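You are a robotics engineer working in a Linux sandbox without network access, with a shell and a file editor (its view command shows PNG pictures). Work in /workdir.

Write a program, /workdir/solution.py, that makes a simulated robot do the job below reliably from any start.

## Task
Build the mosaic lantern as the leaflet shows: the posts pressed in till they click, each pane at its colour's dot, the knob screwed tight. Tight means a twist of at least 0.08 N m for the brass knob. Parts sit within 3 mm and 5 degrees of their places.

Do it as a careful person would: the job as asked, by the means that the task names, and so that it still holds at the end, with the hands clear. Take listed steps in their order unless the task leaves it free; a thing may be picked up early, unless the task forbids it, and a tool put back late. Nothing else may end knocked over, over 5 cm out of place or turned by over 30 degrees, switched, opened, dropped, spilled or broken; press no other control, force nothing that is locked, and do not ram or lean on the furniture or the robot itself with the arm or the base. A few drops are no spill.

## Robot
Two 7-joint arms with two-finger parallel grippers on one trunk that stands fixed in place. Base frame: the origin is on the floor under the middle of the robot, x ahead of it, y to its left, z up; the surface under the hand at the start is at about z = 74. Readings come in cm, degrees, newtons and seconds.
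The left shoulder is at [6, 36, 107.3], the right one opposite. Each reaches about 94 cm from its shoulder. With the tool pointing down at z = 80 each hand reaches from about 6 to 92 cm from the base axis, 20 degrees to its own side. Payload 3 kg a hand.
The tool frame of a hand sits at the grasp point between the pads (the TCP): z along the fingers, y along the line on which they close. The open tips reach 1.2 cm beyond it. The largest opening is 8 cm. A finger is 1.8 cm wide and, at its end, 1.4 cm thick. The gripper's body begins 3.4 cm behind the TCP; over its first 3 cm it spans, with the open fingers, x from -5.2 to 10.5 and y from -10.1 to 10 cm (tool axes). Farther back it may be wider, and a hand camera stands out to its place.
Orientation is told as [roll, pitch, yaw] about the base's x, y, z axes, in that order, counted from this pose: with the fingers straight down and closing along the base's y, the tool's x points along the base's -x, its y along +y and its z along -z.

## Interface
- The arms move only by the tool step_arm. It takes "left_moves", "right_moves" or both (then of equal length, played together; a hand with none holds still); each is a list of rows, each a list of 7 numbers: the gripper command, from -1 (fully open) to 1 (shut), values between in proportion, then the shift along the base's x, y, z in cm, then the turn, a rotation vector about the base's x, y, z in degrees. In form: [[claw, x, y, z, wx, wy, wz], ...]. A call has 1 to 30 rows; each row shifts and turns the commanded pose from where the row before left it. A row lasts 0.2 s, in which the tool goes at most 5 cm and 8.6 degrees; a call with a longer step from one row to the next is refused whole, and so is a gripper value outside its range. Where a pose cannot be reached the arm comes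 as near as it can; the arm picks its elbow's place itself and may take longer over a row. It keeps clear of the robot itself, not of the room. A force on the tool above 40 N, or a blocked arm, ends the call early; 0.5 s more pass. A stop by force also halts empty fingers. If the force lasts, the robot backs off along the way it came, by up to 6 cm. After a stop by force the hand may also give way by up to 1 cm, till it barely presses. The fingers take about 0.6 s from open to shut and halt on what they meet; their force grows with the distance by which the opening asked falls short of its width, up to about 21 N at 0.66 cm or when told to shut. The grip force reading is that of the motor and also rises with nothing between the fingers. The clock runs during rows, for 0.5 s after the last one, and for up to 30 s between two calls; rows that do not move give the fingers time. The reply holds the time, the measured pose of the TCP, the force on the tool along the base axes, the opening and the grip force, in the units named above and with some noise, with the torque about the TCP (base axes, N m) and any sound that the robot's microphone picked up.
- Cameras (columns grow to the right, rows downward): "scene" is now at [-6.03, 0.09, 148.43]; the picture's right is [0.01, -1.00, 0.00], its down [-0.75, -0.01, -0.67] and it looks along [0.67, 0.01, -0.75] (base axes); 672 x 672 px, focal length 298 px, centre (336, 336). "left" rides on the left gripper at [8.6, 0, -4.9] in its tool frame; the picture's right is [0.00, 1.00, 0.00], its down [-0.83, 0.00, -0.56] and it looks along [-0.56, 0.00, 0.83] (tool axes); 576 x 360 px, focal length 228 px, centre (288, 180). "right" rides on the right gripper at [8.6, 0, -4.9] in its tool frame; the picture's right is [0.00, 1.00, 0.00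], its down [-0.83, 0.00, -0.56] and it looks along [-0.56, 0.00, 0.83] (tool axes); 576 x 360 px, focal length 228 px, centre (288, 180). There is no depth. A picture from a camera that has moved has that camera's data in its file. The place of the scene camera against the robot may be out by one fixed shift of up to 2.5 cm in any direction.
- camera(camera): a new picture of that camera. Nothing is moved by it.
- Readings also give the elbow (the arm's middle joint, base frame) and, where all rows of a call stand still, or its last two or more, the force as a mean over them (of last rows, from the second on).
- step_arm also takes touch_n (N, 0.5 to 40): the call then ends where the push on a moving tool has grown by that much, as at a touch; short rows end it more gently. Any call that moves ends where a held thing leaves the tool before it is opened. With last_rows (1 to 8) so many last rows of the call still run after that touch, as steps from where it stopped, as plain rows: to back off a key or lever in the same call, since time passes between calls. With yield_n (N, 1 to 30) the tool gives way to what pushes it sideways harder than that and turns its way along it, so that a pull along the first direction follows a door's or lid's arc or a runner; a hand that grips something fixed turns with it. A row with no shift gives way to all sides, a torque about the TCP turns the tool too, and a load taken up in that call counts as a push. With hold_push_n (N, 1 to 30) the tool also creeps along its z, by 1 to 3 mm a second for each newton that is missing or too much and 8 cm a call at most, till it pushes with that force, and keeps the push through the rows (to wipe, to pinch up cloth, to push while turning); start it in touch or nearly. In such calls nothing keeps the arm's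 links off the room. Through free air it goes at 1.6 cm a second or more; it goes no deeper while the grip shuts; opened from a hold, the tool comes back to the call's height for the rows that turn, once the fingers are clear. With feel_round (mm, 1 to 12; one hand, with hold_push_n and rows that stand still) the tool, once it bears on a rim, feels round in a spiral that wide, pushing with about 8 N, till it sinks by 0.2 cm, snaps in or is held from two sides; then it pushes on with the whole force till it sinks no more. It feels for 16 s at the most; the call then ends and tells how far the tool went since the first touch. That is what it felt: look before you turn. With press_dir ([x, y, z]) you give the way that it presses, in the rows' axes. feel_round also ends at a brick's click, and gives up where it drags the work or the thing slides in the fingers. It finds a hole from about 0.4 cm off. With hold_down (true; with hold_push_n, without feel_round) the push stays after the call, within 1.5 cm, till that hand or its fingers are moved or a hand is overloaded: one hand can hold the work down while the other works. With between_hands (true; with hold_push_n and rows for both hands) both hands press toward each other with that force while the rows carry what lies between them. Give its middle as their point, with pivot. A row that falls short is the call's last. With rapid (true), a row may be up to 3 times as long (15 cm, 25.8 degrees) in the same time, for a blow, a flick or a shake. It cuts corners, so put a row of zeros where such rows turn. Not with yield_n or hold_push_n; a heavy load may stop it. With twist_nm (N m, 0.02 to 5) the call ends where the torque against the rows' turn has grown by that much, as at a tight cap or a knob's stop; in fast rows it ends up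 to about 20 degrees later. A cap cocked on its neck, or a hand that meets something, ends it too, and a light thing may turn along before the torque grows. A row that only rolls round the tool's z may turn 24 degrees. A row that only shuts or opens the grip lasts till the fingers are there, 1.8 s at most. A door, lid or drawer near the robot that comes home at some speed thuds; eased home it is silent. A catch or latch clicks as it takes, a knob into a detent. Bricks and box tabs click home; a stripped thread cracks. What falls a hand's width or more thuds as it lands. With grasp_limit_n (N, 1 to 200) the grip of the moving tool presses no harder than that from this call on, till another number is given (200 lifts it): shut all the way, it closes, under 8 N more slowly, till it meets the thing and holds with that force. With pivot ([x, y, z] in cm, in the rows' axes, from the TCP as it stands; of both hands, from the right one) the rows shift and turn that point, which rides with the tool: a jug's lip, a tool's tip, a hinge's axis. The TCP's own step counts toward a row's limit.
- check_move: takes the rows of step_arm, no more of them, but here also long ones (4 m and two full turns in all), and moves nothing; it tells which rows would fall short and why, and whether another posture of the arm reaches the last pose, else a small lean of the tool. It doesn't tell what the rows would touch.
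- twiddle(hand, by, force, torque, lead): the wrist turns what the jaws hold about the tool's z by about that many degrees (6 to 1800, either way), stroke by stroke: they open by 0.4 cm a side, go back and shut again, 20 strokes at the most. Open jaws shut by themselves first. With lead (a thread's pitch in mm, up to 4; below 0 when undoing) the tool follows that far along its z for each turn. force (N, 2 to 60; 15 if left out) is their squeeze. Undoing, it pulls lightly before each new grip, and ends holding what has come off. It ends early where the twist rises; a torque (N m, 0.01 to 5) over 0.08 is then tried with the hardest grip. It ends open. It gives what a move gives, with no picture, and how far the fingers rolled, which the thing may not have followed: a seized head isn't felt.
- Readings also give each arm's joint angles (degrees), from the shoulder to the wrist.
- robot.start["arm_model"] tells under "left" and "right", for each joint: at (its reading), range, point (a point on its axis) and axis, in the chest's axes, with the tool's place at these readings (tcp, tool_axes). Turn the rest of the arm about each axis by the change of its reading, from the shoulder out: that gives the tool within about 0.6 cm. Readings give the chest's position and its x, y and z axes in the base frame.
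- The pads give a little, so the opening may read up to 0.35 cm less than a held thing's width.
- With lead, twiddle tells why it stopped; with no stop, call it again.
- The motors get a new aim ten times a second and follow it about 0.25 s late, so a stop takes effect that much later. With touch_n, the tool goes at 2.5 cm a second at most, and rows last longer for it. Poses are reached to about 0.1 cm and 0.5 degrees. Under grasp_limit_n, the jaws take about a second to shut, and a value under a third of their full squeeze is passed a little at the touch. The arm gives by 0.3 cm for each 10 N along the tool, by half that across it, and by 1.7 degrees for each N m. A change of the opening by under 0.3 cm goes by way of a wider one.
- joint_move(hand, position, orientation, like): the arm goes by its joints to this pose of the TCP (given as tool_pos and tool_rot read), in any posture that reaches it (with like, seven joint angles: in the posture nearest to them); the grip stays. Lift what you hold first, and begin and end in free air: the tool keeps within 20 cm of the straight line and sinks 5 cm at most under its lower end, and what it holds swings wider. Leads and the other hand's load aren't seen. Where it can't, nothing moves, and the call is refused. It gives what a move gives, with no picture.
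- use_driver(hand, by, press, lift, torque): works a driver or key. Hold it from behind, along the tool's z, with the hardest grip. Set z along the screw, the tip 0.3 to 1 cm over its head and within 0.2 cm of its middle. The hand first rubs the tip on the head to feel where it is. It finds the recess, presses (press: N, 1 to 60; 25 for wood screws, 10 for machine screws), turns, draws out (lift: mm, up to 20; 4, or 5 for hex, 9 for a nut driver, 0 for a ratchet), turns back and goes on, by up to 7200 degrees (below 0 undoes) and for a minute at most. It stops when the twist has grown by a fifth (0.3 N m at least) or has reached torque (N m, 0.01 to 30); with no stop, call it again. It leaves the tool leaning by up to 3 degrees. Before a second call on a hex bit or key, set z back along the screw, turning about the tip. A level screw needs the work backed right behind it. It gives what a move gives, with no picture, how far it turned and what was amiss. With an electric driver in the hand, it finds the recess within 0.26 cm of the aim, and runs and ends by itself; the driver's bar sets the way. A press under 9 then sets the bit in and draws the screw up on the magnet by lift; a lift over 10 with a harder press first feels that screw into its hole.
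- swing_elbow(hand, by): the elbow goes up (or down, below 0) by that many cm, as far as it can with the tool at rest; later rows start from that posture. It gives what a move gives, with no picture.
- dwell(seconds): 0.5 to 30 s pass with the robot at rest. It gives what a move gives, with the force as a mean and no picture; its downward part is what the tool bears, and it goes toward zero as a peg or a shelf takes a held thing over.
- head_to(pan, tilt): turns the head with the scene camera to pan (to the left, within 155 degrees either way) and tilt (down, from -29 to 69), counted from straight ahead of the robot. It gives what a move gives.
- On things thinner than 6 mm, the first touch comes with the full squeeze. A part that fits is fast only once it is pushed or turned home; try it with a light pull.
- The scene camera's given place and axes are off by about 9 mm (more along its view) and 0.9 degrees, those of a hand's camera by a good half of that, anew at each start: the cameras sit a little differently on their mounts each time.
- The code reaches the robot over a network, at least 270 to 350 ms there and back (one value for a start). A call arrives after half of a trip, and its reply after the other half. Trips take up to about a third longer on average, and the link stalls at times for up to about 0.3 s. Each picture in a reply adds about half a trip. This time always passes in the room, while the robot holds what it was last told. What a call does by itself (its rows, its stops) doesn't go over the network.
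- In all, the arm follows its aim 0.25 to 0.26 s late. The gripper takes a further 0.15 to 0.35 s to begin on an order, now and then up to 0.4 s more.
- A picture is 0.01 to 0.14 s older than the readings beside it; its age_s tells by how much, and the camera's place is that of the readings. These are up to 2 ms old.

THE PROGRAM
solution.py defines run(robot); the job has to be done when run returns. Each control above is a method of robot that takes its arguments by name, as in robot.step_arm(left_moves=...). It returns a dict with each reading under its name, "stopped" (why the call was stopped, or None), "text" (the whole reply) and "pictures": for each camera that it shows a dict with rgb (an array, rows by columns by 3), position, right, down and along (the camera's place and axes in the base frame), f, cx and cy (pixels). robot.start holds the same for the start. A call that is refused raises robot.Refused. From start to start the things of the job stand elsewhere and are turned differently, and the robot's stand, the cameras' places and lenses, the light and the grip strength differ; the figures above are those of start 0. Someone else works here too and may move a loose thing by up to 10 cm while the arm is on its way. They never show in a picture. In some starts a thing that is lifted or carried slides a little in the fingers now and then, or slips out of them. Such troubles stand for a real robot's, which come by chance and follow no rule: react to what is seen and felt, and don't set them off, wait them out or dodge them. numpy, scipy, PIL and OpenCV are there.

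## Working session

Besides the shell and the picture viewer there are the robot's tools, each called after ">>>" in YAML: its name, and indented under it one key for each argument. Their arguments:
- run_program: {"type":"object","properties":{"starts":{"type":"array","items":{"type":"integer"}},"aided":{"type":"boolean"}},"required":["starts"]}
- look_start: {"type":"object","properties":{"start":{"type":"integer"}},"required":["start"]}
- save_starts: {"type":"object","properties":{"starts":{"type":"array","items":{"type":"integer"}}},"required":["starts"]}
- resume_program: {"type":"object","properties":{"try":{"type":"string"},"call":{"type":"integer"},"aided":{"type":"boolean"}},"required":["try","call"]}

Start 0 reads:
t: 0.0
left_tool_pos: [62.49, 26.09, 101.43]
left_tool_rot: [0.0, 0.0, 0.0]
left_wrist_force: [0.2, -0.5, 0.1]
left_torque: [-0.02, -0.01, -0.02]
left_width: 8.0
left_grasp_force: 0.0
left_joint angles: [5.4, 7.7, 4.7, 117.4, -0.8, 54.8, 10.5]
left_elbow: [18.39, 34.35, 137.37]
right_tool_pos: [58.06, -25.21, 107.3]
right_tool_rot: [0.0, 0.0, 0.0]
right_wrist_force: [0.5, -0.8, 0.0]
right_torque: [0.0, -0.03, 0.03]
right_width: 7.99
right_grasp_force: 0.1
right_joint angles: [6.9, -2.7, 4.8, 121.5, 0.3, 61.3, 11.5]
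right_elbow: [12.58, -34.12, 139.4]
chest position: [-0.02, 0.01, 107.28]
chest axes: [[1.0, 0.0, 0.0], [0.0, 1.0, 0.0], [0.0, 0.0, 1.0]]
head pan, tilt: [0.5, 48.3]
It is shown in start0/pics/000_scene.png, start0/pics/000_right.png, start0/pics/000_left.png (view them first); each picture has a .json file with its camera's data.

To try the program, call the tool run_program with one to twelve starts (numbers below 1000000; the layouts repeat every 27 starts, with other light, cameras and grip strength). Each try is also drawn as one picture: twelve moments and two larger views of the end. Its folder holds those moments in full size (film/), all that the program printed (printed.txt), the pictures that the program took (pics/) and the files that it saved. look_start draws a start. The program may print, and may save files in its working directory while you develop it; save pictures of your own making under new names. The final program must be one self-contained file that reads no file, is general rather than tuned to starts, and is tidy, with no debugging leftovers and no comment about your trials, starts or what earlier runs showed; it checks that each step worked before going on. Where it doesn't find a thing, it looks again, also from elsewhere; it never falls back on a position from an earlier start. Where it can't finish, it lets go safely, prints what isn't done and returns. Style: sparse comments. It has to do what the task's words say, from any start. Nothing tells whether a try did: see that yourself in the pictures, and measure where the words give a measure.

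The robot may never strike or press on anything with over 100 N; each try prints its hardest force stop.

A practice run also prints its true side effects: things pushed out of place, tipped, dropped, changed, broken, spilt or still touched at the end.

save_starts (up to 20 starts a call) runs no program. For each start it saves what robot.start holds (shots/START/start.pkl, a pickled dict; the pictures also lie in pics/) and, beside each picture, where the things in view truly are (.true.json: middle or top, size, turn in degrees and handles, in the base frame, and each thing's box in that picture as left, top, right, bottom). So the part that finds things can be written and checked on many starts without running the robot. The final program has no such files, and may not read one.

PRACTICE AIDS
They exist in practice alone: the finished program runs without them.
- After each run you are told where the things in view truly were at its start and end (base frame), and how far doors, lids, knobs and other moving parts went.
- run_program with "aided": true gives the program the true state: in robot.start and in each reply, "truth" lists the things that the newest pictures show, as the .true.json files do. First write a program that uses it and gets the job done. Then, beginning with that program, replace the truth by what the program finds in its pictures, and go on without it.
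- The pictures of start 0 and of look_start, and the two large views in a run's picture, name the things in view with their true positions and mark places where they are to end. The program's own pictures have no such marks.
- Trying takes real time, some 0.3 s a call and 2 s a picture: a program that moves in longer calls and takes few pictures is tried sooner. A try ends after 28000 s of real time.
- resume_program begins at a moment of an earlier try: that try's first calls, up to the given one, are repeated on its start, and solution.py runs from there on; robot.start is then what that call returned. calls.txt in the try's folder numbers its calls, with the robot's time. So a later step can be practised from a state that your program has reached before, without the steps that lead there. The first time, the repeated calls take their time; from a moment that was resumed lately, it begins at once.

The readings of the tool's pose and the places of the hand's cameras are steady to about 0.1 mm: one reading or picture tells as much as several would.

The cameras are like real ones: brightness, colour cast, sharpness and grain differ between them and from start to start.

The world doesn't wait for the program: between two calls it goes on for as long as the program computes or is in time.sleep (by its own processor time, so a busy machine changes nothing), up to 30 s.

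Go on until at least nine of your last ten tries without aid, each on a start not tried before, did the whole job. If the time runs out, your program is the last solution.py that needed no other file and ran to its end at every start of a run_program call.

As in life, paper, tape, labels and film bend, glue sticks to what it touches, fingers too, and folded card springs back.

```bash
cd /workdir; ls -laR . | head -50; cat start0/pics/*.json; nproc; free -g; python3 -c "import sys, numpy, scipy, cv2, PIL; print(sys.version, numpy.__version__, scipy.__version__, cv2.__version__, PIL.__version__)"
```

```text
.:
total 16
drwxr-xr-x  4 agent agent 4096 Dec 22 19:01 .
drwxr-xr-x 22 root  root  4096 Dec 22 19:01 ..
drwxr-xr-x  2 agent agent 4096 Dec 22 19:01 pics
drwxr-xr-x  3 agent agent 4096 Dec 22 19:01 start0

./pics:
total 8
drwxr-xr-x 2 agent agent 4096 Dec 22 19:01 .
drwxr-xr-x 4 agent agent 4096 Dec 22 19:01 ..

./start0:
total 12
drwxr-xr-x 3 agent agent 4096 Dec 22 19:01 .
drwxr-xr-x 4 agent agent 4096 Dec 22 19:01 ..
drwxr-xr-x 2 agent agent 4096 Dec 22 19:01 pics

./start0/pics:
total 1220
drwxr-xr-x 2 agent agent   4096 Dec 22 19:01 .
drwxr-xr-x 3 agent agent   4096 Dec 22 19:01 ..
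-rw-r--r-- 1 agent agent    189 Jan  1  1970 000_left.json
-rw-r--r-- 1 agent agent 294899 Jan  1  1970 000_left.png
-rw-r--r-- 1 agent agent    194 Jan  1  1970 000_right.json
-rw-r--r-- 1 agent agent 284866 Jan  1  1970 000_right.png
-rw-r--r-- 1 agent agent    192 Jan  1  1970 000_scene.json
-rw-r--r-- 1 agent agent 643342 Jan  1  1970 000_scene.png
{"position": [53.83, 25.98, 106.14], "right": [0.0, 1.0, 0.0002], "down": [0.8266, -0.0002, 0.5627], "along": [0.5627, 0.0001, -0.8266], "f": 227.7, "cx": 288.0, "cy": 180.0, "age_s": 0.04}{"position": [49.5, -25.26, 112.12], "right": [-0.0004, 1.0, 0.0008], "down": [0.8267, -0.0001, 0.5627], "along": [0.5627, 0.0008, -0.8267], "f": 227.7, "cx": 288.0, "cy": 180.0, "age_s": 0.021}{"position": [-6.03, 0.09, 148.43], "right": [0.0082, -1.0, 0.0], "down": [-0.7462, -0.0061, -0.6657], "along": [0.6657, 0.0054, -0.7462], "f": 298.0, "cx": 336.0, "cy": 336.0, "age_s": 0.043}2
               total        used        free      shared  buff/cache   available
Mem:               3           0           3           0           0           3
Swap:              0           0           0
3.13.15 (main, Aug  5 2026, 12:25:43) [GCC 15.3.0] 2.3.5 1.16.1 4.12.0 12.3.0
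```

View /workdir/start0/pics/000_scene.png

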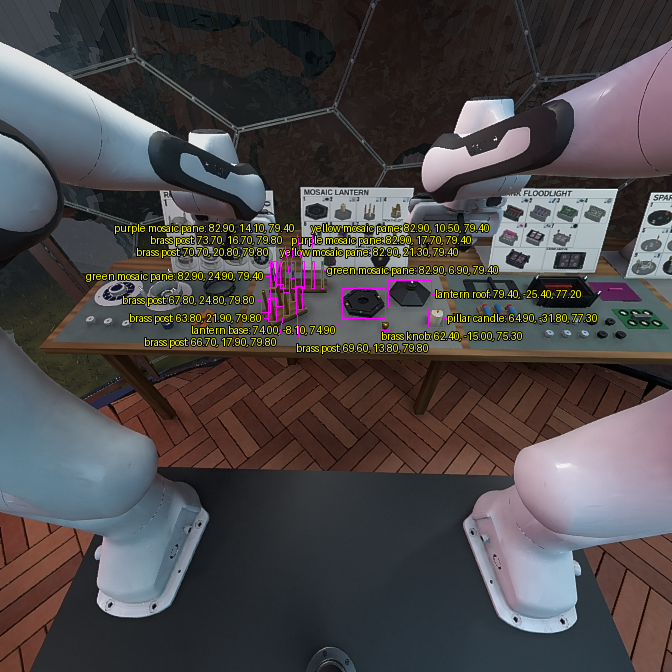

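View /workdir/start0/pics/000_right.png

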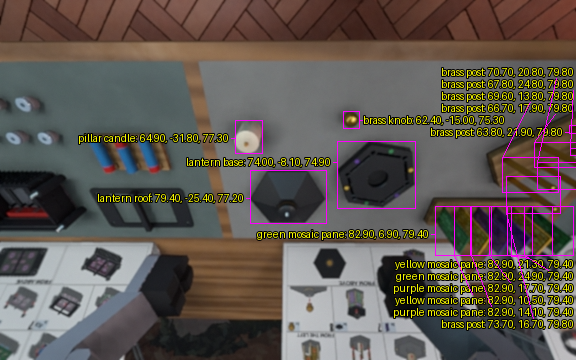

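View /workdir/start0/pics/000_left.png

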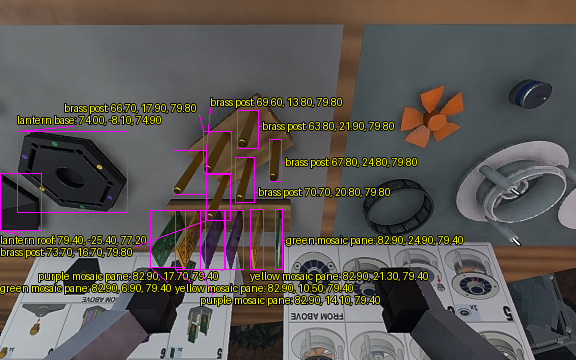

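>>> save_starts:
  starts: [0,1,2,3,4,5,6,7,8,9,10,11,12,13,14,15,16,17,18,19]

```text
shots/0: start.pkl, pics/000_scene.true.json, pics/000_right.true.json, pics/000_left.true.json
shots/1: start.pkl, pics/000_scene.true.json, pics/000_right.true.json, pics/000_left.true.json
shots/2: start.pkl, pics/000_scene.true.json, pics/000_right.true.json, pics/000_left.true.json
shots/3: start.pkl, pics/000_scene.true.json, pics/000_right.true.json, pics/000_left.true.json
shots/4: start.pkl, pics/000_scene.true.json, pics/000_right.true.json, pics/000_left.true.json
shots/5: start.pkl, pics/000_scene.true.json, pics/000_right.true.json, pics/000_left.true.json
shots/6: start.pkl, pics/000_scene.true.json, pics/000_right.true.json, pics/000_left.true.json
shots/7: start.pkl, pics/000_scene.true.json, pics/000_right.true.json, pics/000_left.true.json
shots/8: start.pkl, pics/000_scene.true.json, pics/000_right.true.json, pics/000_left.true.json
shots/9: start.pkl, pics/000_scene.true.json, pics/000_right.true.json, pics/000_left.true.json
shots/10: start.pkl, pics/000_scene.true.json, pics/000_right.true.json, pics/000_left.true.json
shots/11: start.pkl, pics/000_scene.true.json, pics/000_right.true.json, pics/000_left.true.json
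shots/12: start.pkl, pics/000_scene.true.json, pics/000_right.true.json, pics/000_left.true.json
shots/13: start.pkl, pics/000_scene.true.json, pics/000_right.true.json, pics/000_left.true.json
shots/14: start.pkl, pics/000_scene.true.json, pics/000_right.true.json, pics/000_left.true.json
shots/15: start.pkl, pics/000_scene.true.json, pics/000_right.true.json, pics/000_left.true.json
shots/16: start.pkl, pics/000_scene.true.json, pics/000_right.true.json, pics/000_left.true.json
shots/17: start.pkl, pics/000_scene.true.json, pics/000_right.true.json, pics/000_left.true.json
shots/18: start.pkl, pics/000_scene.true.json, pics/000_right.true.json, pics/000_left.true.json
shots/19: start.pkl, pics/000_scene.true.json, pics/000_right.true.json, pics/000_left.true.json
```

>>> look_start:
  start: 1

```text
t: 0.0
left_tool_pos: [61.18, 27.31, 101.52]
left_tool_rot: [0.0, 0.0, 0.0]
left_wrist_force: [0.0, 0.3, -0.4]
left_torque: [-0.02, 0.02, -0.01]
left_width: 8.0
left_grasp_force: 0.0
left_joint angles: [4.9, 5.2, 4.1, 120.6, -0.5, 54.2, 9.3]
left_elbow: [16.96, 34.54, 137.87]
right_tool_pos: [66.68, -20.9, 98.07]
right_tool_rot: [0.0, 0.0, 0.0]
right_wrist_force: [0.3, 0.0, -0.3]
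right_torque: [-0.03, 0.02, 0.01]
right_width: 8.02
right_grasp_force: 0.1
right_joint angles: [9.6, 18.5, 4.7, 107.6, -1.9, 54.0, 15.2]
right_elbow: [23.76, -32.43, 134.61]
chest position: [0.0, -0.02, 107.3]
chest axes: [[1.0, 0.0, 0.0], [0.0, 1.0, 0.0], [0.0, 0.0, 1.0]]
head pan, tilt: [-5.7, 33.5]
pictures: runs/002_start1/pics/000_scene.png, runs/002_start1/pics/000_right.png, runs/002_start1/pics/000_left.png
```

>>> save_starts:
  starts: [20,21,22,23,24,25,26,27,28,29,30,31,32,33,34,35,36,37,38,39]

```text
shots/20: start.pkl, pics/000_scene.true.json, pics/000_right.true.json, pics/000_left.true.json
shots/21: start.pkl, pics/000_scene.true.json, pics/000_right.true.json, pics/000_left.true.json
shots/22: start.pkl, pics/000_scene.true.json, pics/000_right.true.json, pics/000_left.true.json
shots/23: start.pkl, pics/000_scene.true.json, pics/000_right.true.json, pics/000_left.true.json
shots/24: start.pkl, pics/000_scene.true.json, pics/000_right.true.json, pics/000_left.true.json
shots/25: start.pkl, pics/000_scene.true.json, pics/000_right.true.json, pics/000_left.true.json
shots/26: start.pkl, pics/000_scene.true.json, pics/000_right.true.json, pics/000_left.true.json
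shots/27: start.pkl, pics/000_scene.true.json, pics/000_right.true.json, pics/000_left.true.json
shots/28: start.pkl, pics/000_scene.true.json, pics/000_right.true.json, pics/000_left.true.json
shots/29: start.pkl, pics/000_scene.true.json, pics/000_right.true.json, pics/000_left.true.json
shots/30: start.pkl, pics/000_scene.true.json, pics/000_right.true.json, pics/000_left.true.json
shots/31: start.pkl, pics/000_scene.true.json, pics/000_right.true.json, pics/000_left.true.json
shots/32: start.pkl, pics/000_scene.true.json, pics/000_right.true.json, pics/000_left.true.json
shots/33: start.pkl, pics/000_scene.true.json, pics/000_right.true.json, pics/000_left.true.json
shots/34: start.pkl, pics/000_scene.true.json, pics/000_right.true.json, pics/000_left.true.json
shots/35: start.pkl, pics/000_scene.true.json, pics/000_right.true.json, pics/000_left.true.json
shots/36: start.pkl, pics/000_scene.true.json, pics/000_right.true.json, pics/000_left.true.json
shots/37: start.pkl, pics/000_scene.true.json, pics/000_right.true.json, pics/000_left.true.json
shots/38: start.pkl, pics/000_scene.true.json, pics/000_right.true.json, pics/000_left.true.json
shots/39: start.pkl, pics/000_scene.true.json, pics/000_right.true.json, pics/000_left.true.json
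```

```bash
cd /workdir; ls -R shots/0; cat shots/0/pics/000_scene.true.json; python3 -c "
import pickle
d=pickle.load(open('shots/0/start.pkl','rb'))
for k,v in d.items():
    if k=='pictures':
        for c,p in v.items(): print(c,{a:(b if a!='rgb' else b.shape) for a,b in p.items()})
    else: print(k,v)
"
```

```text
shots/0:
pics
start.pkl

shots/0/pics:
000_left.json
000_left.png
000_left.true.json
000_right.json
000_right.png
000_right.true.json
000_scene.json
000_scene.png
000_scene.true.json
{"time_s": 0.0, "things": [{"name": "lantern base", "centre": [74.0, -8.1, 74.9], "size": [15.6, 13.5, 1.8], "yaw": -100.0, "tilt": 0, "foot_top_z": [74.0, 75.8], "box": [342, 288, 385, 318]}, {"name": "pillar candle", "centre": [64.9, -31.8, 77.3], "size": [3.8, 3.8, 6.6], "yaw": 14.0, "tilt": 0, "foot_top_z": [74.0, 80.6], "box": [428, 309, 443, 327]}, {"name": "lantern roof", "centre": [79.4, -25.4, 77.2], "size": [15.8, 13.7, 6.5], "yaw": -90.0, "tilt": 0, "foot_top_z": [74.0, 80.5], "box": [388, 280, 431, 307]}, {"name": "yellow mosaic pane", "centre": [82.9, 21.3, 79.4], "size": [4.4, 0.4, 10.0], "yaw": 0.0, "tilt": 2, "foot_top_z": [74.4, 84.4], "box": [280, 261, 285, 288]}, {"name": "green mosaic pane", "centre": [82.9, 24.9, 79.4], "size": [4.4, 0.4, 10.0], "yaw": 0.0, "tilt": 2, "foot_top_z": [74.4, 84.4], "box": [270, 261, 276, 287]}, {"name": "purple mosaic pane", "centre": [82.9, 17.7, 79.4], "size": [4.4, 0.4, 10.0], "yaw": 0.0, "tilt": 2, "foot_top_z": [74.4, 84.4], "box": [291, 261, 295, 288]}, {"name": "yellow mosaic pane", "centre": [82.9, 10.5, 79.4], "size": [4.4, 0.4, 10.0], "yaw": 0.0, "tilt": 2, "foot_top_z": [74.4, 84.4], "box": [311, 261, 314, 288]}, {"name": "green mosaic pane", "centre": [82.9, 6.9, 79.4], "size": [4.4, 0.4, 10.0], "yaw": 0.0, "tilt":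 2, "foot_top_z": [74.4, 84.4], "box": [321, 261, 323, 288]}, {"name": "purple mosaic pane", "centre": [82.9, 14.1, 79.4], "size": [4.4, 0.4, 10.0], "yaw": 0.0, "tilt": 2, "foot_top_z": [74.4, 84.4], "box": [301, 261, 304, 288]}, {"name": "brass knob", "centre": [62.4, -15.0, 75.3], "size": [2.5, 2.5, 2.7], "yaw": 48.0, "tilt": 0, "foot_top_z": [74.0, 76.7], "box": [381, 321, 389, 330]}, {"name": "brass post", "centre": [63.8, 21.9, 79.8], "size": [1.1, 1.1, 10.3], "yaw": -54.0, "tilt": 0, "foot_top_z": [74.7, 85.0], "box": [268, 298, 276, 321]}, {"name": "brass post", "centre": [66.7, 17.9, 79.8], "size": [1.1, 1.1, 10.3], "yaw": -54.0, "tilt": 0, "foot_top_z": [74.7, 85.0], "box": [283, 292, 289, 315]}, {"name": "brass post", "centre": [69.6, 13.8, 79.8], "size": [1.1, 1.1, 10.3], "yaw": -54.0, "tilt": 0, "foot_top_z": [74.7, 85.0], "box": [296, 286, 302, 309]}, {"name": "brass post", "centre": [67.8, 24.8, 79.8], "size": [1.1, 1.1, 10.3], "yaw": -54.0, "tilt": 0, "foot_top_z": [74.7, 85.0], "box": [261, 289, 270, 312]}, {"name": "brass post", "centre": [70.7, 20.8, 79.8], "size": [1.1, 1.1, 10.3], "yaw": -54.0, "tilt": 0, "foot_top_z": [74.7, 85.0], "box": [275, 284, 283, 306]}, {"name": "brass post", "centre": [73.7, 16.7, 79.8], "size": [1.1, 1.1, 10.3], "yaw": -54.0, "tilt": 0, "foot_top_z": [74.7, 85.0], "box": [289, 278, 295, 301]}]}stopped None
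text t: 0.0
left_tool_pos: [62.49, 26.09, 101.43]
left_tool_rot: [0.0, 0.0, 0.0]
left_wrist_force: [0.2, -0.5, 0.1]
left_torque: [-0.02, -0.01, -0.02]
left_width: 8.0
left_grasp_force: 0.0
left_joint angles: [5.4, 7.7, 4.7, 117.4, -0.8, 54.8, 10.5]
left_elbow: [18.39, 34.35, 137.37]
right_tool_pos: [58.06, -25.21, 107.3]
right_tool_rot: [0.0, 0.0, 0.0]
right_wrist_force: [0.5, -0.8, 0.0]
right_torque: [0.0, -0.03, 0.03]
right_width: 7.99
right_grasp_force: 0.1
right_joint angles: [6.9, -2.7, 4.8, 121.5, 0.3, 61.3, 11.5]
right_elbow: [12.58, -34.12, 139.4]
chest position: [-0.02, 0.01, 107.28]
chest axes: [[1.0, 0.0, 0.0], [0.0, 1.0, 0.0], [0.0, 0.0, 1.0]]
head pan, tilt: [0.5, 48.3]
t 0.0
left_tool_pos [62.49, 26.09, 101.43]
left_tool_rot [0.0, 0.0, 0.0]
left_wrist_force [0.2, -0.5, 0.1]
left_torque [-0.02, -0.01, -0.02]
left_width 8.0
left_grasp_force 0.0
left_joint angles [5.4, 7.7, 4.7, 117.4, -0.8, 54.8, 10.5]
left_elbow [18.39, 34.35, 137.37]
right_tool_pos [58.06, -25.21, 107.3]
right_tool_rot [0.0, 0.0, 0.0]
right_wrist_force [0.5, -0.8, 0.0]
right_torque [0.0, -0.03, 0.03]
right_width 7.99
right_grasp_force 0.1
right_joint angles [6.9, -2.7, 4.8, 121.5, 0.3, 61.3, 11.5]
right_elbow [12.58, -34.12, 139.4]
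chest position [-0.02, 0.01, 107.28]
chest axes [[1.0, 0.0, 0.0], [0.0, 1.0, 0.0], [0.0, 0.0, 1.0]]
head pan, tilt [0.5, 48.3]
scene {'position': array([-6.0300e+00,  9.0000e-02,  1.4843e+02]), 'right': array([ 0.0082, -1.    ,  0.    ]), 'down': array([-0.7462, -0.0061, -0.6657]), 'along': array([ 0.6657,  0.0054, -0.7462]), 'f': 298.0, 'cx': 336.0, 'cy': 336.0, 'age_s': 0.043, 'rgb': (672, 672, 3)}
right {'position': array([ 49.5 , -25.26, 112.12]), 'right': array([-4.e-04,  1.e+00,  8.e-04]), 'down': array([ 8.267e-01, -1.000e-04,  5.627e-01]), 'along': array([ 5.627e-01,  8.000e-04, -8.267e-01]), 'f': 227.7, 'cx': 288.0, 'cy': 180.0, 'age_s': 0.021, 'rgb': (360, 576, 3)}
left {'position': array([ 53.83,  25.98, 106.14]), 'right': array([0.e+00, 1.e+00, 2.e-04]), 'down': array([ 8.266e-01, -2.000e-04,  5.627e-01]), 'along': array([ 5.627e-01,  1.000e-04, -8.266e-01]), 'f': 227.7, 'cx': 288.0, 'cy': 180.0, 'age_s': 0.04, 'rgb': (360, 576, 3)}
arm_model {'left': {'at': [5.42, 7.74, 4.65, 117.44, -0.76, 54.84, 10.47], 'range': [[-164.0, 164.0], [-99.0, 99.0], [-164.0, 164.0], [6.0, 174.0], [-164.0, 164.0], [-33.0, 179.0], [-209.0, 119.0]], 'point': [[6.0, 36.0, 0.0], [6.0, 36.0, 0.0], [10.24, 35.6, 31.31], [18.29, 34.16, 30.2], [53.85, 27.7, 14.83], [53.85, 27.7, 14.83], [62.5, 26.1, 4.13]], 'axis': [[0.0, 0.0, -1.0], [0.0945, 0.9955, 0.0], [-0.1342, 0.0127, -0.9909], [0.1742, 0.9847, -0.0109], [-0.8039, 0.1486, 0.5759], [0.1818, 0.9833, -0.0001], [0.0, 0.0001, 1.0]], 'slides': [False, False, False, False, False, False, False], 'tcp': [62.5, 26.1, -5.87], 'tool_axes': [[-1.0, 0.0, 0.0], [0.0, 1.0, -0.0001], [0.0, -0.0001, -1.0]]}, 'right': {'at': [6.87, -2.73, 4.8, 121.46, 0.26, 61.25, 11.54], 'range': [[-164.0, 164.0], [-99.0, 99.0], [-164.0, 164.0], [6.0, 174.0], [-164.0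, 164.0], [-33.0, 179.0], [-209.0, 119.0]], 'point': [[6.0, -36.0, 0.0], [6.0, -36.0, 0.0], [4.51, -36.18, 31.56], [12.58, -34.51, 31.96], [49.44, -26.95, 20.72], [49.44, -26.95, 20.72], [58.07, -25.19, 10.02]], 'axis': [[0.0, 0.0, 1.0], [-0.1196, 0.9928, 0.0], [-0.0473, -0.0057, 0.9989], [-0.2022, 0.9793, -0.004], [0.8591, 0.1754, -0.4809], [-0.2001, 0.9798, 0.0], [0.0001, 0.0, -1.0]], 'slides': [False, False, False, False, False, False, False], 'tcp': [58.07, -25.19, 0.02], 'tool_axes': [[-1.0, -0.0001, -0.0001], [-0.0001, 1.0, 0.0], [0.0001, 0.0, -1.0]]}}
```

View /workdir/runs/002_start1/pics/000_scene.png

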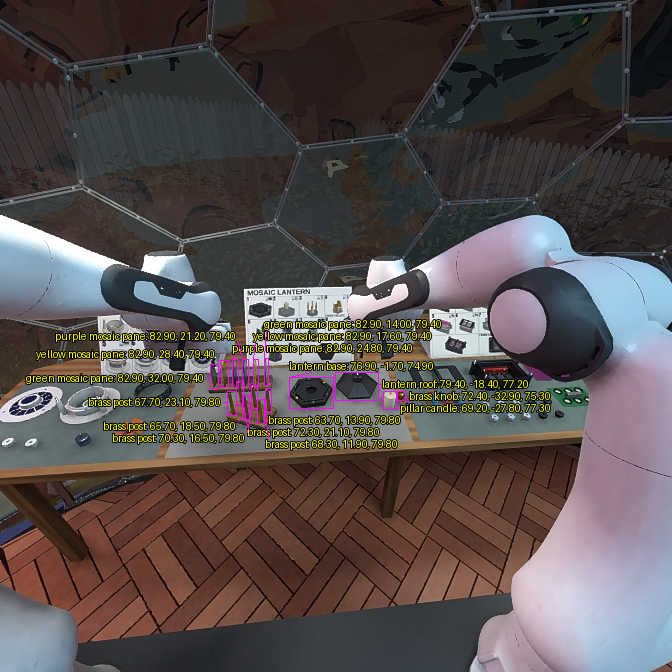

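```bash
cd /workdir; cat > lay.py <<'E'
import json,pickle,glob,numpy as np
for s in range(40):
    T={}
    for c in ['scene','left','right']:
        for t in json.load(open(f'shots/{s}/pics/000_{c}.true.json'))['things']:
            T[(t['name'],tuple(t['centre']))]=t
    d=pickle.load(open(f'shots/{s}/start.pkl','rb'))
    print('==',s,d['left_tool_pos'],d['right_tool_pos'],d['head pan, tilt'], [round(d['pictures'][c]['f']) for c in d['pictures']])
    for n in sorted(set(k[0] for k in T)):
        L=[t for k,t in T.items() if k[0]==n]
        if 'post' in n:
            print('  ',n,len(L),np.mean([t['centre'] for t in L],0).round(1),L[0]['size'],L[0]['yaw'])
        elif 'pane' in n:
            print('  ',n,[t['centre'][:2] for t in L],L[0]['size'],L[0]['yaw'],[t['tilt'] for t in L])
        else: print('  ',n,[(t['centre'],t['size'],t['yaw']) for t in L])
E
python3 lay.py | head -270
```

```text
== 0 [62.49, 26.09, 101.43] [58.06, -25.21, 107.3] [0.5, 48.3] [298, 228, 228]
   brass knob [([62.4, -15.0, 75.3], [2.5, 2.5, 2.7], 48.0)]
   brass post 6 [68.7 19.3 79.8] [1.1, 1.1, 10.3] -54.0
   green mosaic pane [[82.9, 24.9], [82.9, 6.9]] [4.4, 0.4, 10.0] 0.0 [2, 2]
   lantern base [([74.0, -8.1, 74.9], [15.6, 13.5, 1.8], -100.0)]
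   lantern roof [([79.4, -25.4, 77.2], [15.8, 13.7, 6.5], -90.0)]
   pillar candle [([64.9, -31.8, 77.3], [3.8, 3.8, 6.6], 14.0)]
   purple mosaic pane [[82.9, 17.7], [82.9, 14.1]] [4.4, 0.4, 10.0] 0.0 [2, 2]
   yellow mosaic pane [[82.9, 21.3], [82.9, 10.5]] [4.4, 0.4, 10.0] 0.0 [2, 2]
== 1 [61.18, 27.31, 101.52] [66.68, -20.9, 98.07] [-5.7, 33.5] [310, 228, 228]
   brass knob [([72.4, -32.9, 75.3], [2.5, 2.5, 2.7], 115.0)]
   brass post 6 [68.  17.5 79.8] [1.1, 1.1, 10.3] -113.0
   green mosaic pane [[82.9, 32.0], [82.9, 14.0]] [4.4, 0.4, 10.0] 0.0 [2, 2]
   lantern base [([76.9, -1.7, 74.9], [15.6, 13.5, 1.8], -84.0)]
   lantern roof [([79.4, -18.4, 77.2], [15.8, 13.7, 6.5], -90.0)]
   pillar candle [([69.2, -27.8, 77.3], [3.8, 3.8, 6.6], 46.0)]
   purple mosaic pane [[82.9, 24.8], [82.9, 21.2]] [4.4, 0.4, 10.0] 0.0 [2, 2]
   yellow mosaic pane [[82.9, 28.4], [82.9, 17.6]] [4.4, 0.4, 10.0] 0.0 [2, 2]
== 2 [59.33, 28.17, 104.13] [56.02, -20.01, 106.81] [1.5, 37.0] [294, 228, 228]
   brass knob [([60.7, -19.2, 75.3], [2.5, 2.5, 2.7], 28.0)]
   brass post 6 [65.3 24.6 79.8] [1.1, 1.1, 10.3] -83.0
   green mosaic pane [[82.9, 32.0], [82.9, 14.0]] [4.4, 0.4, 10.0] 0.0 [2, 2]
   lantern base [([75.9, 0.8, 74.9], [15.6, 13.5, 1.8], -91.0)]
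   lantern roof [([74.3, -25.9, 77.2], [15.8, 13.7, 6.5], -50.0)]
   pillar candle [([58.8, -12.2, 77.3], [3.8, 3.8, 6.6], 75.0)]
   purple mosaic pane [[82.9, 24.8], [82.9, 21.2]] [4.4, 0.4, 10.0] 0.0 [2, 2]
   yellow mosaic pane [[82.9, 28.4], [82.9, 17.6]] [4.4, 0.4, 10.0] 0.0 [2, 2]
== 3 [33.14, 68.04, 100.4] [52.71, -11.8, 105.13] [5.3, 39.6] [268, 228, 228]
   brass knob [([59.4, -22.6, 75.3], [2.5, 2.5, 2.7], 88.0)]
   brass post 6 [69.4 27.  79.8] [1.1, 1.1, 10.3] -64.0
   green mosaic pane [[82.9, 32.0], [82.9, 14.0]] [4.4, 0.4, 10.0] 0.0 [2, 2]
   lantern base [([76.0, -3.2, 74.9], [15.6, 13.5, 1.8], -83.0)]
   lantern roof [([78.9, -22.8, 77.2], [15.8, 13.7, 6.5], -123.0)]
   pillar candle [([56.3, -11.3, 77.3], [3.8, 3.8, 6.6], 122.0)]
   purple mosaic pane [[82.9, 24.8], [82.9, 21.2]] [4.4, 0.4, 10.0] 0.0 [2, 2]
   yellow mosaic pane [[82.9, 28.4], [82.9, 17.6]] [4.4, 0.4, 10.0] 0.0 [2, 2]
== 4 [44.5, 26.05, 103.61] [60.49, -12.14, 102.73] [-2.4, 43.9] [320, 228, 228]
   brass knob [([67.8, -14.0, 75.3], [2.5, 2.5, 2.7], -126.0)]
   brass post 6 [67.1 25.4 79.8] [1.1, 1.1, 10.3] -92.0
   green mosaic pane [[82.9, 32.0], [82.9, 14.0]] [4.4, 0.4, 10.0] 0.0 [2, 2]
   lantern base [([76.9, 2.0, 74.9], [15.6, 13.5, 1.8], -75.0)]
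   lantern roof [([73.2, -26.1, 77.2], [15.8, 13.7, 6.5], -145.0)]
   pillar candle [([63.0, -9.1, 77.3], [3.8, 3.8, 6.6], 34.0)]
   purple mosaic pane [[82.9, 24.8], [82.9, 21.2]] [4.4, 0.4, 10.0] 0.0 [2, 2]
   yellow mosaic pane [[82.9, 28.4], [82.9, 17.6]] [4.4, 0.4, 10.0] 0.0 [2, 2]
== 5 [46.34, 27.56, 108.37] [55.59, -17.65, 101.34] [-5.3, 42.1] [327, 228, 228]
   brass knob [([67.5, -10.9, 75.3], [2.5, 2.5, 2.7], 94.0)]
   brass post 6 [64.8 20.3 79.8] [1.1, 1.1, 10.3] -97.0
   green mosaic pane [[82.9, 32.0], [82.9, 14.0]] [4.4, 0.4, 10.0] 0.0 [2, 2]
   lantern base [([76.4, 1.6, 74.9], [15.6, 13.5, 1.8], -90.0)]
   lantern roof [([75.1, -23.3, 77.2], [15.8, 13.7, 6.5], -92.0)]
   pillar candle [([58.0, 3.7, 77.3], [3.8, 3.8, 6.6], -54.0)]
   purple mosaic pane [[82.9, 24.8], [82.9, 21.2]] [4.4, 0.4, 10.0] 0.0 [2, 2]
   yellow mosaic pane [[82.9, 28.4], [82.9, 17.6]] [4.4, 0.4, 10.0] 0.0 [2, 2]
== 6 [50.64, 21.36, 99.26] [60.49, -22.33, 105.08] [-4.2, 48.0] [265, 228, 228]
   brass knob [([56.9, -31.9, 75.3], [2.5, 2.5, 2.7], 56.0)]
   brass post 6 [65.   7.  79.8] [1.1, 1.1, 10.3] -95.0
   green mosaic pane [[82.9, 24.9], [82.9, 6.9]] [4.4, 0.4, 10.0] 0.0 [2, 2]
   lantern base [([77.1, -10.1, 74.9], [15.6, 13.5, 1.8], -97.0)]
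   lantern roof [([79.4, -25.4, 77.2], [15.8, 13.7, 6.5], -90.0)]
   pillar candle [([58.0, -16.5, 77.3], [3.8, 3.8, 6.6], 155.0)]
   purple mosaic pane [[82.9, 17.7], [82.9, 14.1]] [4.4, 0.4, 10.0] 0.0 [2, 2]
   yellow mosaic pane [[82.9, 21.3], [82.9, 10.5]] [4.4, 0.4, 10.0] 0.0 [2, 2]
== 7 [51.2, 26.68, 101.45] [56.99, -19.05, 107.78] [2.0, 47.6] [314, 228, 228]
   brass knob [([57.3, -31.9, 75.3], [2.5, 2.5, 2.7], -56.0)]
   brass post 6 [66.4 14.3 79.8] [1.1, 1.1, 10.3] -85.0
   green mosaic pane [[82.9, 24.9], [82.9, 6.9]] [4.4, 0.4, 10.0] 0.0 [2, 2]
   lantern base [([76.4, -5.4, 74.9], [15.6, 13.5, 1.8], -90.0)]
   lantern roof [([79.9, -27.4, 77.2], [15.8, 13.7, 6.5], -87.0)]
   pillar candle [([59.2, -14.6, 77.3], [3.8, 3.8, 6.6], 130.0)]
   purple mosaic pane [[82.9, 17.7], [82.9, 14.1]] [4.4, 0.4, 10.0] 0.0 [2, 2]
   yellow mosaic pane [[82.9, 21.3], [82.9, 10.5]] [4.4, 0.4, 10.0] 0.0 [2, 2]
== 8 [61.18, 30.43, 98.1] [50.59, -23.71, 104.33] [4.6, 47.5] [317, 228, 228]
   brass knob [([60.4, -19.1, 75.3], [2.5, 2.5, 2.7], 109.0)]
   brass post 6 [67.2 18.6 79.8] [1.1, 1.1, 10.3] -87.0
   green mosaic pane [[82.9, 24.9], [82.9, 6.9]] [4.4, 0.4, 10.0] 0.0 [2, 2]
   lantern base [([72.9, -8.6, 74.9], [15.6, 13.5, 1.8], -93.0)]
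   lantern roof [([79.4, -25.4, 77.2], [15.8, 13.7, 6.5], -90.0)]
   pillar candle [([59.5, -27.5, 77.3], [3.8, 3.8, 6.6], -118.0)]
   purple mosaic pane [[82.9, 17.7], [82.9, 14.1]] [4.4, 0.4, 10.0] 0.0 [2, 2]
   yellow mosaic pane [[82.9, 21.3], [82.9, 10.5]] [4.4, 0.4, 10.0] 0.0 [2, 2]
== 9 [63.74, 26.87, 106.2] [57.19, -14.98, 97.97] [-7.6, 47.9] [338, 228, 228]
   brass knob [([60.9, -11.0, 75.3], [2.5, 2.5, 2.7], 155.0)]
   brass post 6 [66.6 13.7 79.8] [1.1, 1.1, 10.3] -85.0
   green mosaic pane [[82.9, 24.9], [82.9, 6.9]] [4.4, 0.4, 10.0] 0.0 [2, 2]
   lantern base [([75.7, -5.1, 74.9], [15.6, 13.5, 1.8], -93.0)]
   lantern roof [([73.1, -29.9, 77.2], [15.8, 13.7, 6.5], -97.0)]
   pillar candle [([65.1, -14.5, 77.3], [3.8, 3.8, 6.6], 38.0)]
   purple mosaic pane [[82.9, 17.7], [82.9, 14.1]] [4.4, 0.4, 10.0] 0.0 [2, 2]
   yellow mosaic pane [[82.9, 21.3], [82.9, 10.5]] [4.4, 0.4, 10.0] 0.0 [2, 2]
== 10 [47.0, 36.64, 103.03] [62.88, -16.11, 97.96] [4.8, 43.9] [330, 228, 228]
   brass knob [([57.6, -17.4, 75.3], [2.5, 2.5, 2.7], 54.0)]
   brass post 6 [66.6 31.4 79.8] [1.1, 1.1, 10.3] -97.0
   green mosaic pane [[82.9, 39.0], [82.9, 21.0]] [4.4, 0.4, 10.0] 0.0 [2, 2]
   lantern base [([76.0, 4.0, 74.9], [15.6, 13.5, 1.8], -90.0)]
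   lantern roof [([79.4, -11.3, 77.2], [15.8, 13.7, 6.5], -90.0)]
   pillar candle [([58.4, -6.4, 77.3], [3.8, 3.8, 6.6], 135.0)]
   purple mosaic pane [[82.9, 31.8], [82.9, 28.2]] [4.4, 0.4, 10.0] 0.0 [2, 2]
   yellow mosaic pane [[82.9, 35.4], [82.9, 24.6]] [4.4, 0.4, 10.0] 0.0 [2, 2]
== 11 [46.21, 24.9, 98.5] [56.75, -21.49, 102.04] [-5.5, 41.5] [305, 228, 228]
   brass knob [([60.0, -17.1, 75.3], [2.5, 2.5, 2.7], 172.0)]
   brass post 6 [67.4 15.9 79.8] [1.1, 1.1, 10.3] -98.0
   green mosaic pane [[82.9, 24.9], [82.9, 6.9]] [4.4, 0.4, 10.0] 0.0 [2, 2]
   lantern base [([74.7, -5.9, 74.9], [15.6, 13.5, 1.8], -97.0)]
   lantern roof [([76.6, -28.2, 77.2], [15.8, 13.7, 6.5], -70.0)]
   pillar candle [([58.2, 2.5, 77.3], [3.8, 3.8, 6.6], 58.0)]
   purple mosaic pane [[82.9, 17.7], [82.9, 14.1]] [4.4, 0.4, 10.0] 0.0 [2, 2]
   yellow mosaic pane [[82.9, 21.3], [82.9, 10.5]] [4.4, 0.4, 10.0] 0.0 [2, 2]
== 12 [50.51, 18.72, 105.71] [49.75, -23.15, 101.01] [6.9, 40.0] [272, 228, 228]
   brass knob [([59.3, -20.3, 75.3], [2.5, 2.5, 2.7], -115.0)]
   brass post 6 [65.9 14.3 79.8] [1.1, 1.1, 10.3] -94.0
   green mosaic pane [[82.9, 24.9], [82.9, 6.9]] [4.4, 0.4, 10.0] 0.0 [2, 2]
   lantern base [([75.2, -6.9, 74.9], [15.6, 13.5, 1.8], -98.0)]
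   lantern roof [([75.8, -27.8, 77.2], [15.8, 13.7, 6.5], -64.0)]
   pillar candle [([55.3, 5.9, 77.3], [3.8, 3.8, 6.6], 168.0)]
   purple mosaic pane [[82.9, 17.7], [82.9, 14.1]] [4.4, 0.4, 10.0] 0.0 [2, 2]
   yellow mosaic pane [[82.9, 21.3], [82.9, 10.5]] [4.4, 0.4, 10.0] 0.0 [2, 2]
== 13 [49.34, 32.0, 104.68] [65.97, -14.7, 99.49] [-3.0, 46.7] [325, 228, 228]
   brass knob [([57.4, -22.3, 75.3], [2.5, 2.5, 2.7], -7.0)]
   brass post 6 [65.1 22.2 79.8] [1.1, 1.1, 10.3] -89.0
   green mosaic pane [[82.9, 32.0], [82.9, 14.0]] [4.4, 0.4, 10.0] 0.0 [2, 2]
   lantern base [([76.7, -0.8, 74.9], [15.6, 13.5, 1.8], -92.0)]
   lantern roof [([79.4, -18.4, 77.2], [15.8, 13.7, 6.5], -90.0)]
   pillar candle [([60.9, -6.6, 77.3], [3.8, 3.8, 6.6], 11.0)]
   purple mosaic pane [[82.9, 24.8], [82.9, 21.2]] [4.4, 0.4, 10.0] 0.0 [2, 2]
   yellow mosaic pane [[82.9, 28.4], [82.9, 17.6]] [4.4, 0.4, 10.0] 0.0 [2, 2]
== 14 [55.49, 41.82, 102.43] [40.8, -4.64, 108.22] [8.8, 47.0] [305, 228, 228]
   brass knob [([56.0, -12.9, 75.3], [2.5, 2.5, 2.7], -170.0)]
   brass post 6 [65.5 30.9 79.8] [1.1, 1.1, 10.3] -90.0
   green mosaic pane [[82.9, 39.0], [82.9, 21.0]] [4.4, 0.4, 10.0] 0.0 [2, 2]
   lantern base [([76.7, 3.7, 74.9], [15.6, 13.5, 1.8], -78.0)]
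   lantern roof [([79.4, -11.3, 77.2], [15.8, 13.7, 6.5], -90.0)]
   pillar candle [([59.5, 11.8, 77.3], [3.8, 3.8, 6.6], -44.0)]
   purple mosaic pane [[82.9, 31.8], [82.9, 28.2]] [4.4, 0.4, 10.0] 0.0 [2, 2]
   yellow mosaic pane [[82.9, 35.4], [82.9, 24.6]] [4.4, 0.4, 10.0] 0.0 [2, 2]
== 15 [33.5, 67.73, 100.89] [63.26, -21.64, 100.56] [2.5, 37.4] [260, 228, 228]
   brass knob [([62.1, -23.7, 75.3], [2.5, 2.5, 2.7], -97.0)]
   brass post 6 [67.  22.4 79.8] [1.1, 1.1, 10.3] -52.0
   green mosaic pane [[83.9, 31.9], [83.8, 13.9]] [4.4, 0.4, 10.0] 0.0 [2, 2]
   lantern base [([76.4, -1.5, 74.9], [15.6, 13.5, 1.8], -96.0)]
   lantern roof [([79.4, -18.4, 77.2], [15.8, 13.7, 6.5], -90.0)]
   pillar candle [([65.8, 8.2, 77.3], [3.8, 3.8, 6.6], 70.0)]
   purple mosaic pane [[83.9, 24.7], [83.9, 21.1]] [4.4, 0.4, 10.0] 0.0 [2, 2]
   yellow mosaic pane [[83.9, 28.3], [83.9, 17.5]] [4.4, 0.4, 10.0] 0.0 [2, 2]
== 16 [56.68, 39.95, 100.66] [59.62, -19.98, 99.53] [0.4, 42.6] [321, 228, 228]
   brass knob [([66.8, -10.6, 75.3], [2.5, 2.5, 2.7], 64.0)]
   brass post 6 [64.2 16.8 79.8] [1.1, 1.1, 10.3] -125.0
   green mosaic pane [[77.3, 33.0], [83.6, 16.2]] [4.4, 0.4, 10.0] 20.0 [2, 2]
   lantern base [([76.4, 1.6, 74.9], [15.6, 13.5, 1.8], -90.0)]
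   lantern roof [([79.9, -22.0, 77.2], [15.8, 13.7, 6.5], -121.0)]
   pillar candle [([59.2, -6.1, 77.3], [3.8, 3.8, 6.6], 86.0)]
   purple mosaic pane [[79.8, 26.3], [81.1, 22.9]] [4.4, 0.4, 10.0] 20.0 [2, 2]
   yellow mosaic pane [[78.6, 29.7], [82.4, 19.5]] [4.4, 0.4, 10.0] 20.0 [2, 2]
== 17 [49.01, 32.64, 103.36] [55.94, -10.79, 100.88] [4.5, 36.8] [314, 228, 228]
   brass knob [([62.3, -12.3, 75.3], [2.5, 2.5, 2.7], -79.0)]
   brass post 6 [67.3 20.  79.8] [1.1, 1.1, 10.3] -94.0
   green mosaic pane [[82.9, 32.0], [82.9, 14.0]] [4.4, 0.4, 10.0] 0.0 [2, 2]
   lantern base [([76.6, 0.7, 74.9], [15.6, 13.5, 1.8], -90.0)]
   lantern roof [([84.9, -23.6, 77.2], [15.8, 13.7, 6.5], -48.0)]
   pillar candle [([69.4, -17.9, 77.3], [3.8, 3.8, 6.6], -14.0)]
   purple mosaic pane [[82.9, 24.8], [82.9, 21.2]] [4.4, 0.4, 10.0] 0.0 [2, 2]
   yellow mosaic pane [[82.9, 28.4], [82.9, 17.6]] [4.4, 0.4, 10.0] 0.0 [2, 2]
== 18 [41.86, 37.13, 106.88] [59.34, -11.26, 104.81] [5.4, 56.3] [254, 228, 228]
   brass knob [([59.2, -2.7, 75.3], [2.5, 2.5, 2.7], -115.0)]
   brass post 6 [67.4 29.9 79.8] [1.1, 1.1, 10.3] -112.0
   green mosaic pane [[82.9, 39.0], [82.9, 21.0]] [4.4, 0.4, 10.0] 0.0 [2, 2]
   lantern base [([76.4, 8.7, 74.9], [15.6, 13.5, 1.8], -90.0)]
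   lantern roof [([72.4, -19.5, 77.2], [15.8, 13.7, 6.5], -37.0)]
   pillar candle [([64.8, -0.8, 77.3], [3.8, 3.8, 6.6], 45.0)]
   purple mosaic pane [[82.9, 31.8], [82.9, 28.2]] [4.4, 0.4, 10.0] 0.0 [2, 2]
   yellow mosaic pane [[82.9, 35.4], [82.9, 24.6]] [4.4, 0.4, 10.0] 0.0 [2, 2]
== 19 [55.3, 24.27, 107.63] [53.45, -19.72, 105.02] [-2.6, 36.6] [322, 228, 228]
   brass knob [([64.7, -28.9, 75.3], [2.5, 2.5, 2.7], 115.0)]
   brass post 6 [64.7 24.4 79.8] [1.1, 1.1, 10.3] -84.0
   green mosaic pane [[82.5, 31.5], [84.0, 13.6]] [4.4, 0.4, 10.0] 5.0 [2, 2]
   lantern base [([77.0, -2.0, 74.9], [15.6, 13.5, 1.8], -93.0)]
   lantern roof [([79.4, -18.4, 77.2], [15.8, 13.7, 6.5], -90.0)]
   pillar candle [([60.0, -12.3, 77.3], [3.8, 3.8, 6.6], -138.0)]
   purple mosaic pane [[83.1, 24.4], [83.4, 20.8]] [4.4, 0.4, 10.0] 5.0 [2, 2]
   yellow mosaic pane [[82.8, 28.0], [83.7, 17.2]] [4.4, 0.4, 10.0] 5.0 [2, 2]
== 20 [47.07, 39.97, 105.73] [47.87, -8.03, 98.94] [-2.3, 39.8] [280, 228, 228]
   brass knob [([57.3, -12.8, 75.3], [2.5, 2.5, 2.7], -13.0)]
   brass post 6 [62.3 25.6 79.8] [1.1, 1.1, 10.3] -125.0
   green mosaic pane [[82.9, 39.0], [82.9, 21.0]] [4.4, 0.4, 10.0] 0.0 [2, 2]
   lantern base [([76.4, 8.7, 74.9], [15.6, 13.5, 1.8], -90.0)]
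   lantern roof [([70.7, -14.0, 77.2], [15.8, 13.7, 6.5], 46.0)]
   pillar candle [([56.3, 5.6, 77.3], [3.8, 3.8, 6.6], -152.0)]
   purple mosaic pane [[82.9, 31.8], [82.9, 28.2]] [4.4, 0.4, 10.0] 0.0 [2, 2]
   yellow mosaic pane [[82.9, 35.4], [82.9, 24.6]] [4.4, 0.4, 10.0] 0.0 [2, 2]
== 21 [51.6, 31.3, 105.13] [50.92, -14.5, 104.18] [4.2, 49.1] [321, 228, 228]
   brass knob [([62.9, -25.4, 75.3], [2.5, 2.5, 2.7], -107.0)]
   brass post 6 [72.4 26.4 79.8] [1.1, 1.1, 10.3] -111.0
   green mosaic pane [[85.7, 37.1], [86.4, 19.1]] [4.4, 0.4, 10.0] 2.0 [2, 2]
   lantern base [([78.4, 2.7, 74.9], [15.6, 13.5, 1.8], -86.0)]
   lantern roof [([83.0, -14.8, 77.2], [15.8, 13.7, 6.5], -90.0)]
   pillar candle [([61.0, 5.9, 77.3], [3.8, 3.8, 6.6], 81.0)]
   purple mosaic pane [[86.0, 29.9], [86.1, 26.3]] [4.4, 0.4, 10.0] 2.0 [2, 2]
   yellow mosaic pane [[85.8, 33.5], [86.2, 22.7]] [4.4, 0.4, 10.0] 2.0 [2, 2]
== 22 [53.75, 25.97, 102.51] [62.07, -26.65, 105.02] [-0.4, 44.3] [309, 228, 228]
   brass knob [([60.3, -26.4, 75.3], [2.5, 2.5, 2.7], -160.0)]
   brass post 6 [65.2 15.2 79.8] [1.1, 1.1, 10.3] -101.0
   green mosaic pane [[82.9, 24.9], [82.9, 6.9]] [4.4, 0.4, 10.0] 0.0 [2, 2]
   lantern base [([76.7, -8.3, 74.9], [15.6, 13.5, 1.8], -73.0)]
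   lantern roof [([79.4, -25.4, 77.2], [15.8, 13.7, 6.5], -90.0)]
   pillar candle [([60.7, -18.7, 77.3], [3.8, 3.8, 6.6], -55.0)]
   purple mosaic pane [[82.9, 17.7], [82.9, 14.1]] [4.4, 0.4, 10.0] 0.0 [2, 2]
   yellow mosaic pane [[82.9, 21.3], [82.9, 10.5]] [4.4, 0.4, 10.0] 0.0 [2, 2]
== 23 [33.66, 67.61, 99.9] [65.74, -21.62, 106.94] [-4.9, 42.8] [345, 228, 228]
   brass knob [([60.7, -34.7, 75.3], [2.5, 2.5, 2.7], 47.0)]
   brass post 6 [64.9 23.8 79.8] [1.1, 1.1, 10.3] -77.0
   green mosaic pane [[82.9, 32.0], [82.9, 14.0]] [4.4, 0.4, 10.0] 0.0 [2, 2]
   lantern base [([75.6, 1.6, 74.9], [15.6, 13.5, 1.8], -99.0)]
   lantern roof [([70.4, -21.6, 77.2], [15.8, 13.7, 6.5], -72.0)]
   pillar candle [([57.8, 4.1, 77.3], [3.8, 3.8, 6.6], -131.0)]
   purple mosaic pane [[82.9, 24.8], [82.9, 21.2]] [4.4, 0.4, 10.0] 0.0 [2, 2]
   yellow mosaic pane [[82.9, 28.4], [82.9, 17.6]] [4.4, 0.4, 10.0] 0.0 [2, 2]
== 24 [48.83, 39.13, 98.23] [63.37, -10.93, 101.5] [0.0, 45.8] [267, 228, 228]
   brass knob [([58.2, -11.7, 75.3], [2.5, 2.5, 2.7], 118.0)]
   brass post 6 [67.6 25.7 79.8] [1.1, 1.1, 10.3] -78.0
   green mosaic pane [[82.9, 39.0], [82.9, 21.0]] [4.4, 0.4, 10.0] 0.0 [2, 2]
   lantern base [([66.0, -0.3, 74.9], [15.6, 13.5, 1.8], 64.0)]
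   lantern roof [([74.3, -17.0, 77.2], [15.8, 13.7, 6.5], -132.0)]
   pillar candle [([61.1, 16.9, 77.3], [3.8, 3.8, 6.6], -131.0)]
   purple mosaic pane [[82.9, 31.8], [82.9, 28.2]] [4.4, 0.4, 10.0] 0.0 [2, 2]
   yellow mosaic pane [[82.9, 35.4], [82.9, 24.6]] [4.4, 0.4, 10.0] 0.0 [2, 2]
== 25 [52.32, 31.64, 103.95] [61.74, -11.31, 104.31] [5.4, 38.2] [340, 228, 228]
   brass knob [([59.6, -13.6, 75.3], [2.5, 2.5, 2.7], 142.0)]
   brass post 6 [63.1 25.1 79.8] [1.1, 1.1, 10.3] -58.0
   green mosaic pane [[82.9, 39.0], [82.9, 21.0]] [4.4, 0.4, 10.0] 0.0 [2, 2]
   lantern base [([75.4, 6.8, 74.9], [15.6, 13.5, 1.8], -91.0)]
   lantern roof [([81.3, -13.0, 77.2], [15.8, 13.7, 6.5], -112.0)]
   pillar candle [([60.4, -4.2, 77.3], [3.8, 3.8, 6.6], 93.0)]
   purple mosaic pane [[82.9, 31.8], [82.9, 28.2]] [4.4, 0.4, 10.0] 0.0 [2, 2]
   yellow mosaic pane [[82.9, 35.4], [82.9, 24.6]] [4.4, 0.4, 10.0] 0.0 [2, 2]
== 26 [61.52, 23.34, 104.51] [57.33, -27.78, 100.59] [-5.6, 54.8] [293, 228, 228]
   brass knob [([59.5, -26.9, 75.3], [2.5, 2.5, 2.7], 142.0)]
   brass post 6 [65.1 11.5 79.8] [1.1, 1.1, 10.3] -68.0
   green mosaic pane [[82.9, 24.9], [82.9, 6.9]] [4.4, 0.4, 10.0] 0.0 [2, 2]
   lantern base [([76.4, -5.5, 74.9], [15.6, 13.5, 1.8], -93.0)]
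   lantern roof [([77.4, -28.7, 77.2], [15.8, 13.7, 6.5], -103.0)]
   pillar candle [([59.2, -9.9, 77.3], [3.8, 3.8, 6.6], -79.0)]
   purple mosaic pane [[82.9, 17.7], [82.9, 14.1]] [4.4, 0.4, 10.0] 0.0 [2, 2]
   yellow mosaic pane [[82.9, 21.3], [82.9, 10.5]] [4.4, 0.4, 10.0] 0.0 [2, 2]
== 27 [63.2, 26.25, 99.24] [55.89, -18.68, 101.12] [-6.8, 51.9] [261, 228, 228]
   brass knob [([62.4, -15.0, 75.3], [2.5, 2.5, 2.7], 48.0)]
   brass post 6 [68.7 19.3 79.8] [1.1, 1.1, 10.3] -54.0
   green mosaic pane [[82.9, 24.9], [82.9, 6.9]] [4.4, 0.4, 10.0] 0.0 [2, 2]
   lantern base [([74.0, -8.1, 74.9], [15.6, 13.5, 1.8], -100.0)]
   lantern roof [([79.4, -25.4, 77.2], [15.8, 13.7, 6.5], -90.0)]
   pillar candle [([64.9, -31.8, 77.3], [3.8, 3.8, 6.6], 14.0)]
   purple mosaic pane [[82.9, 17.7], [82.9, 14.1]] [4.4, 0.4, 10.0] 0.0 [2, 2]
   yellow mosaic pane [[82.9, 21.3], [82.9, 10.5]] [4.4, 0.4, 10.0] 0.0 [2, 2]
== 28 [53.13, 24.63, 102.0] [52.3, -14.84, 103.4] [-2.0, 43.5] [279, 228, 228]
   brass knob [([72.4, -32.9, 75.3], [2.5, 2.5, 2.7], 115.0)]
   brass post 6 [68.  17.5 79.8] [1.1, 1.1, 10.3] -113.0
   green mosaic pane [[82.9, 32.0], [82.9, 14.0]] [4.4, 0.4, 10.0] 0.0 [2, 2]
   lantern base [([76.9, -1.7, 74.9], [15.6, 13.5, 1.8], -84.0)]
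   lantern roof [([79.4, -18.4, 77.2], [15.8, 13.7, 6.5], -90.0)]
   pillar candle [([69.2, -27.8, 77.3], [3.8, 3.8, 6.6], 46.0)]
   purple mosaic pane [[82.9, 24.8], [82.9, 21.2]] [4.4, 0.4, 10.0] 0.0 [2, 2]
   yellow mosaic pane [[82.9, 28.4], [82.9, 17.6]] [4.4, 0.4, 10.0] 0.0 [2, 2]
== 29 [55.4, 26.4, 98.33] [59.29, -12.83, 99.04] [-0.6, 43.7] [334, 228, 228]
   brass knob [([60.7, -19.2, 75.3], [2.5, 2.5, 2.7], 28.0)]
   brass post 6 [65.3 24.6 79.8] [1.1, 1.1, 10.3] -83.0
   green mosaic pane [[82.9, 32.0], [82.9, 14.0]] [4.4, 0.4, 10.0] 0.0 [2, 2]
   lantern base [([75.9, 0.8, 74.9], [15.6, 13.5, 1.8], -91.0)]
   lantern roof [([74.3, -25.9, 77.2], [15.8, 13.7, 6.5], -50.0)]
   pillar candle [([58.8, -12.2, 77.3], [3.8, 3.8, 6.6], 75.0)]
   purple mosaic pane [[82.9, 24.8], [82.9, 21.2]] [4.4, 0.4, 10.0] 0.0 [2, 2]
   yellow mosaic pane [[82.9, 28.4], [82.9, 17.6]] [4.4, 0.4, 10.0] 0.0 [2, 2]Exception ignored on flushing sys.stdout:
BrokenPipeError: [Errno 32] Broken pipe
```

```bash
cd /workdir; python3 -c "
from PIL import Image
ims=[]
for s in [3,15,23,25]:
    im=Image.open(f'shots/{s}/pics/000_scene.png').convert('RGB')
    ims.append(im.crop((200,220,520,440)).resize((800,550),Image.LANCZOS))
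W=Image.new('RGB',(1600,1100))
for i,im in enumerate(ims): W.paste(im,((i%2)*800,(i//2)*550))
W.save('pics/a.png')
"
```

```text
(no output)
```

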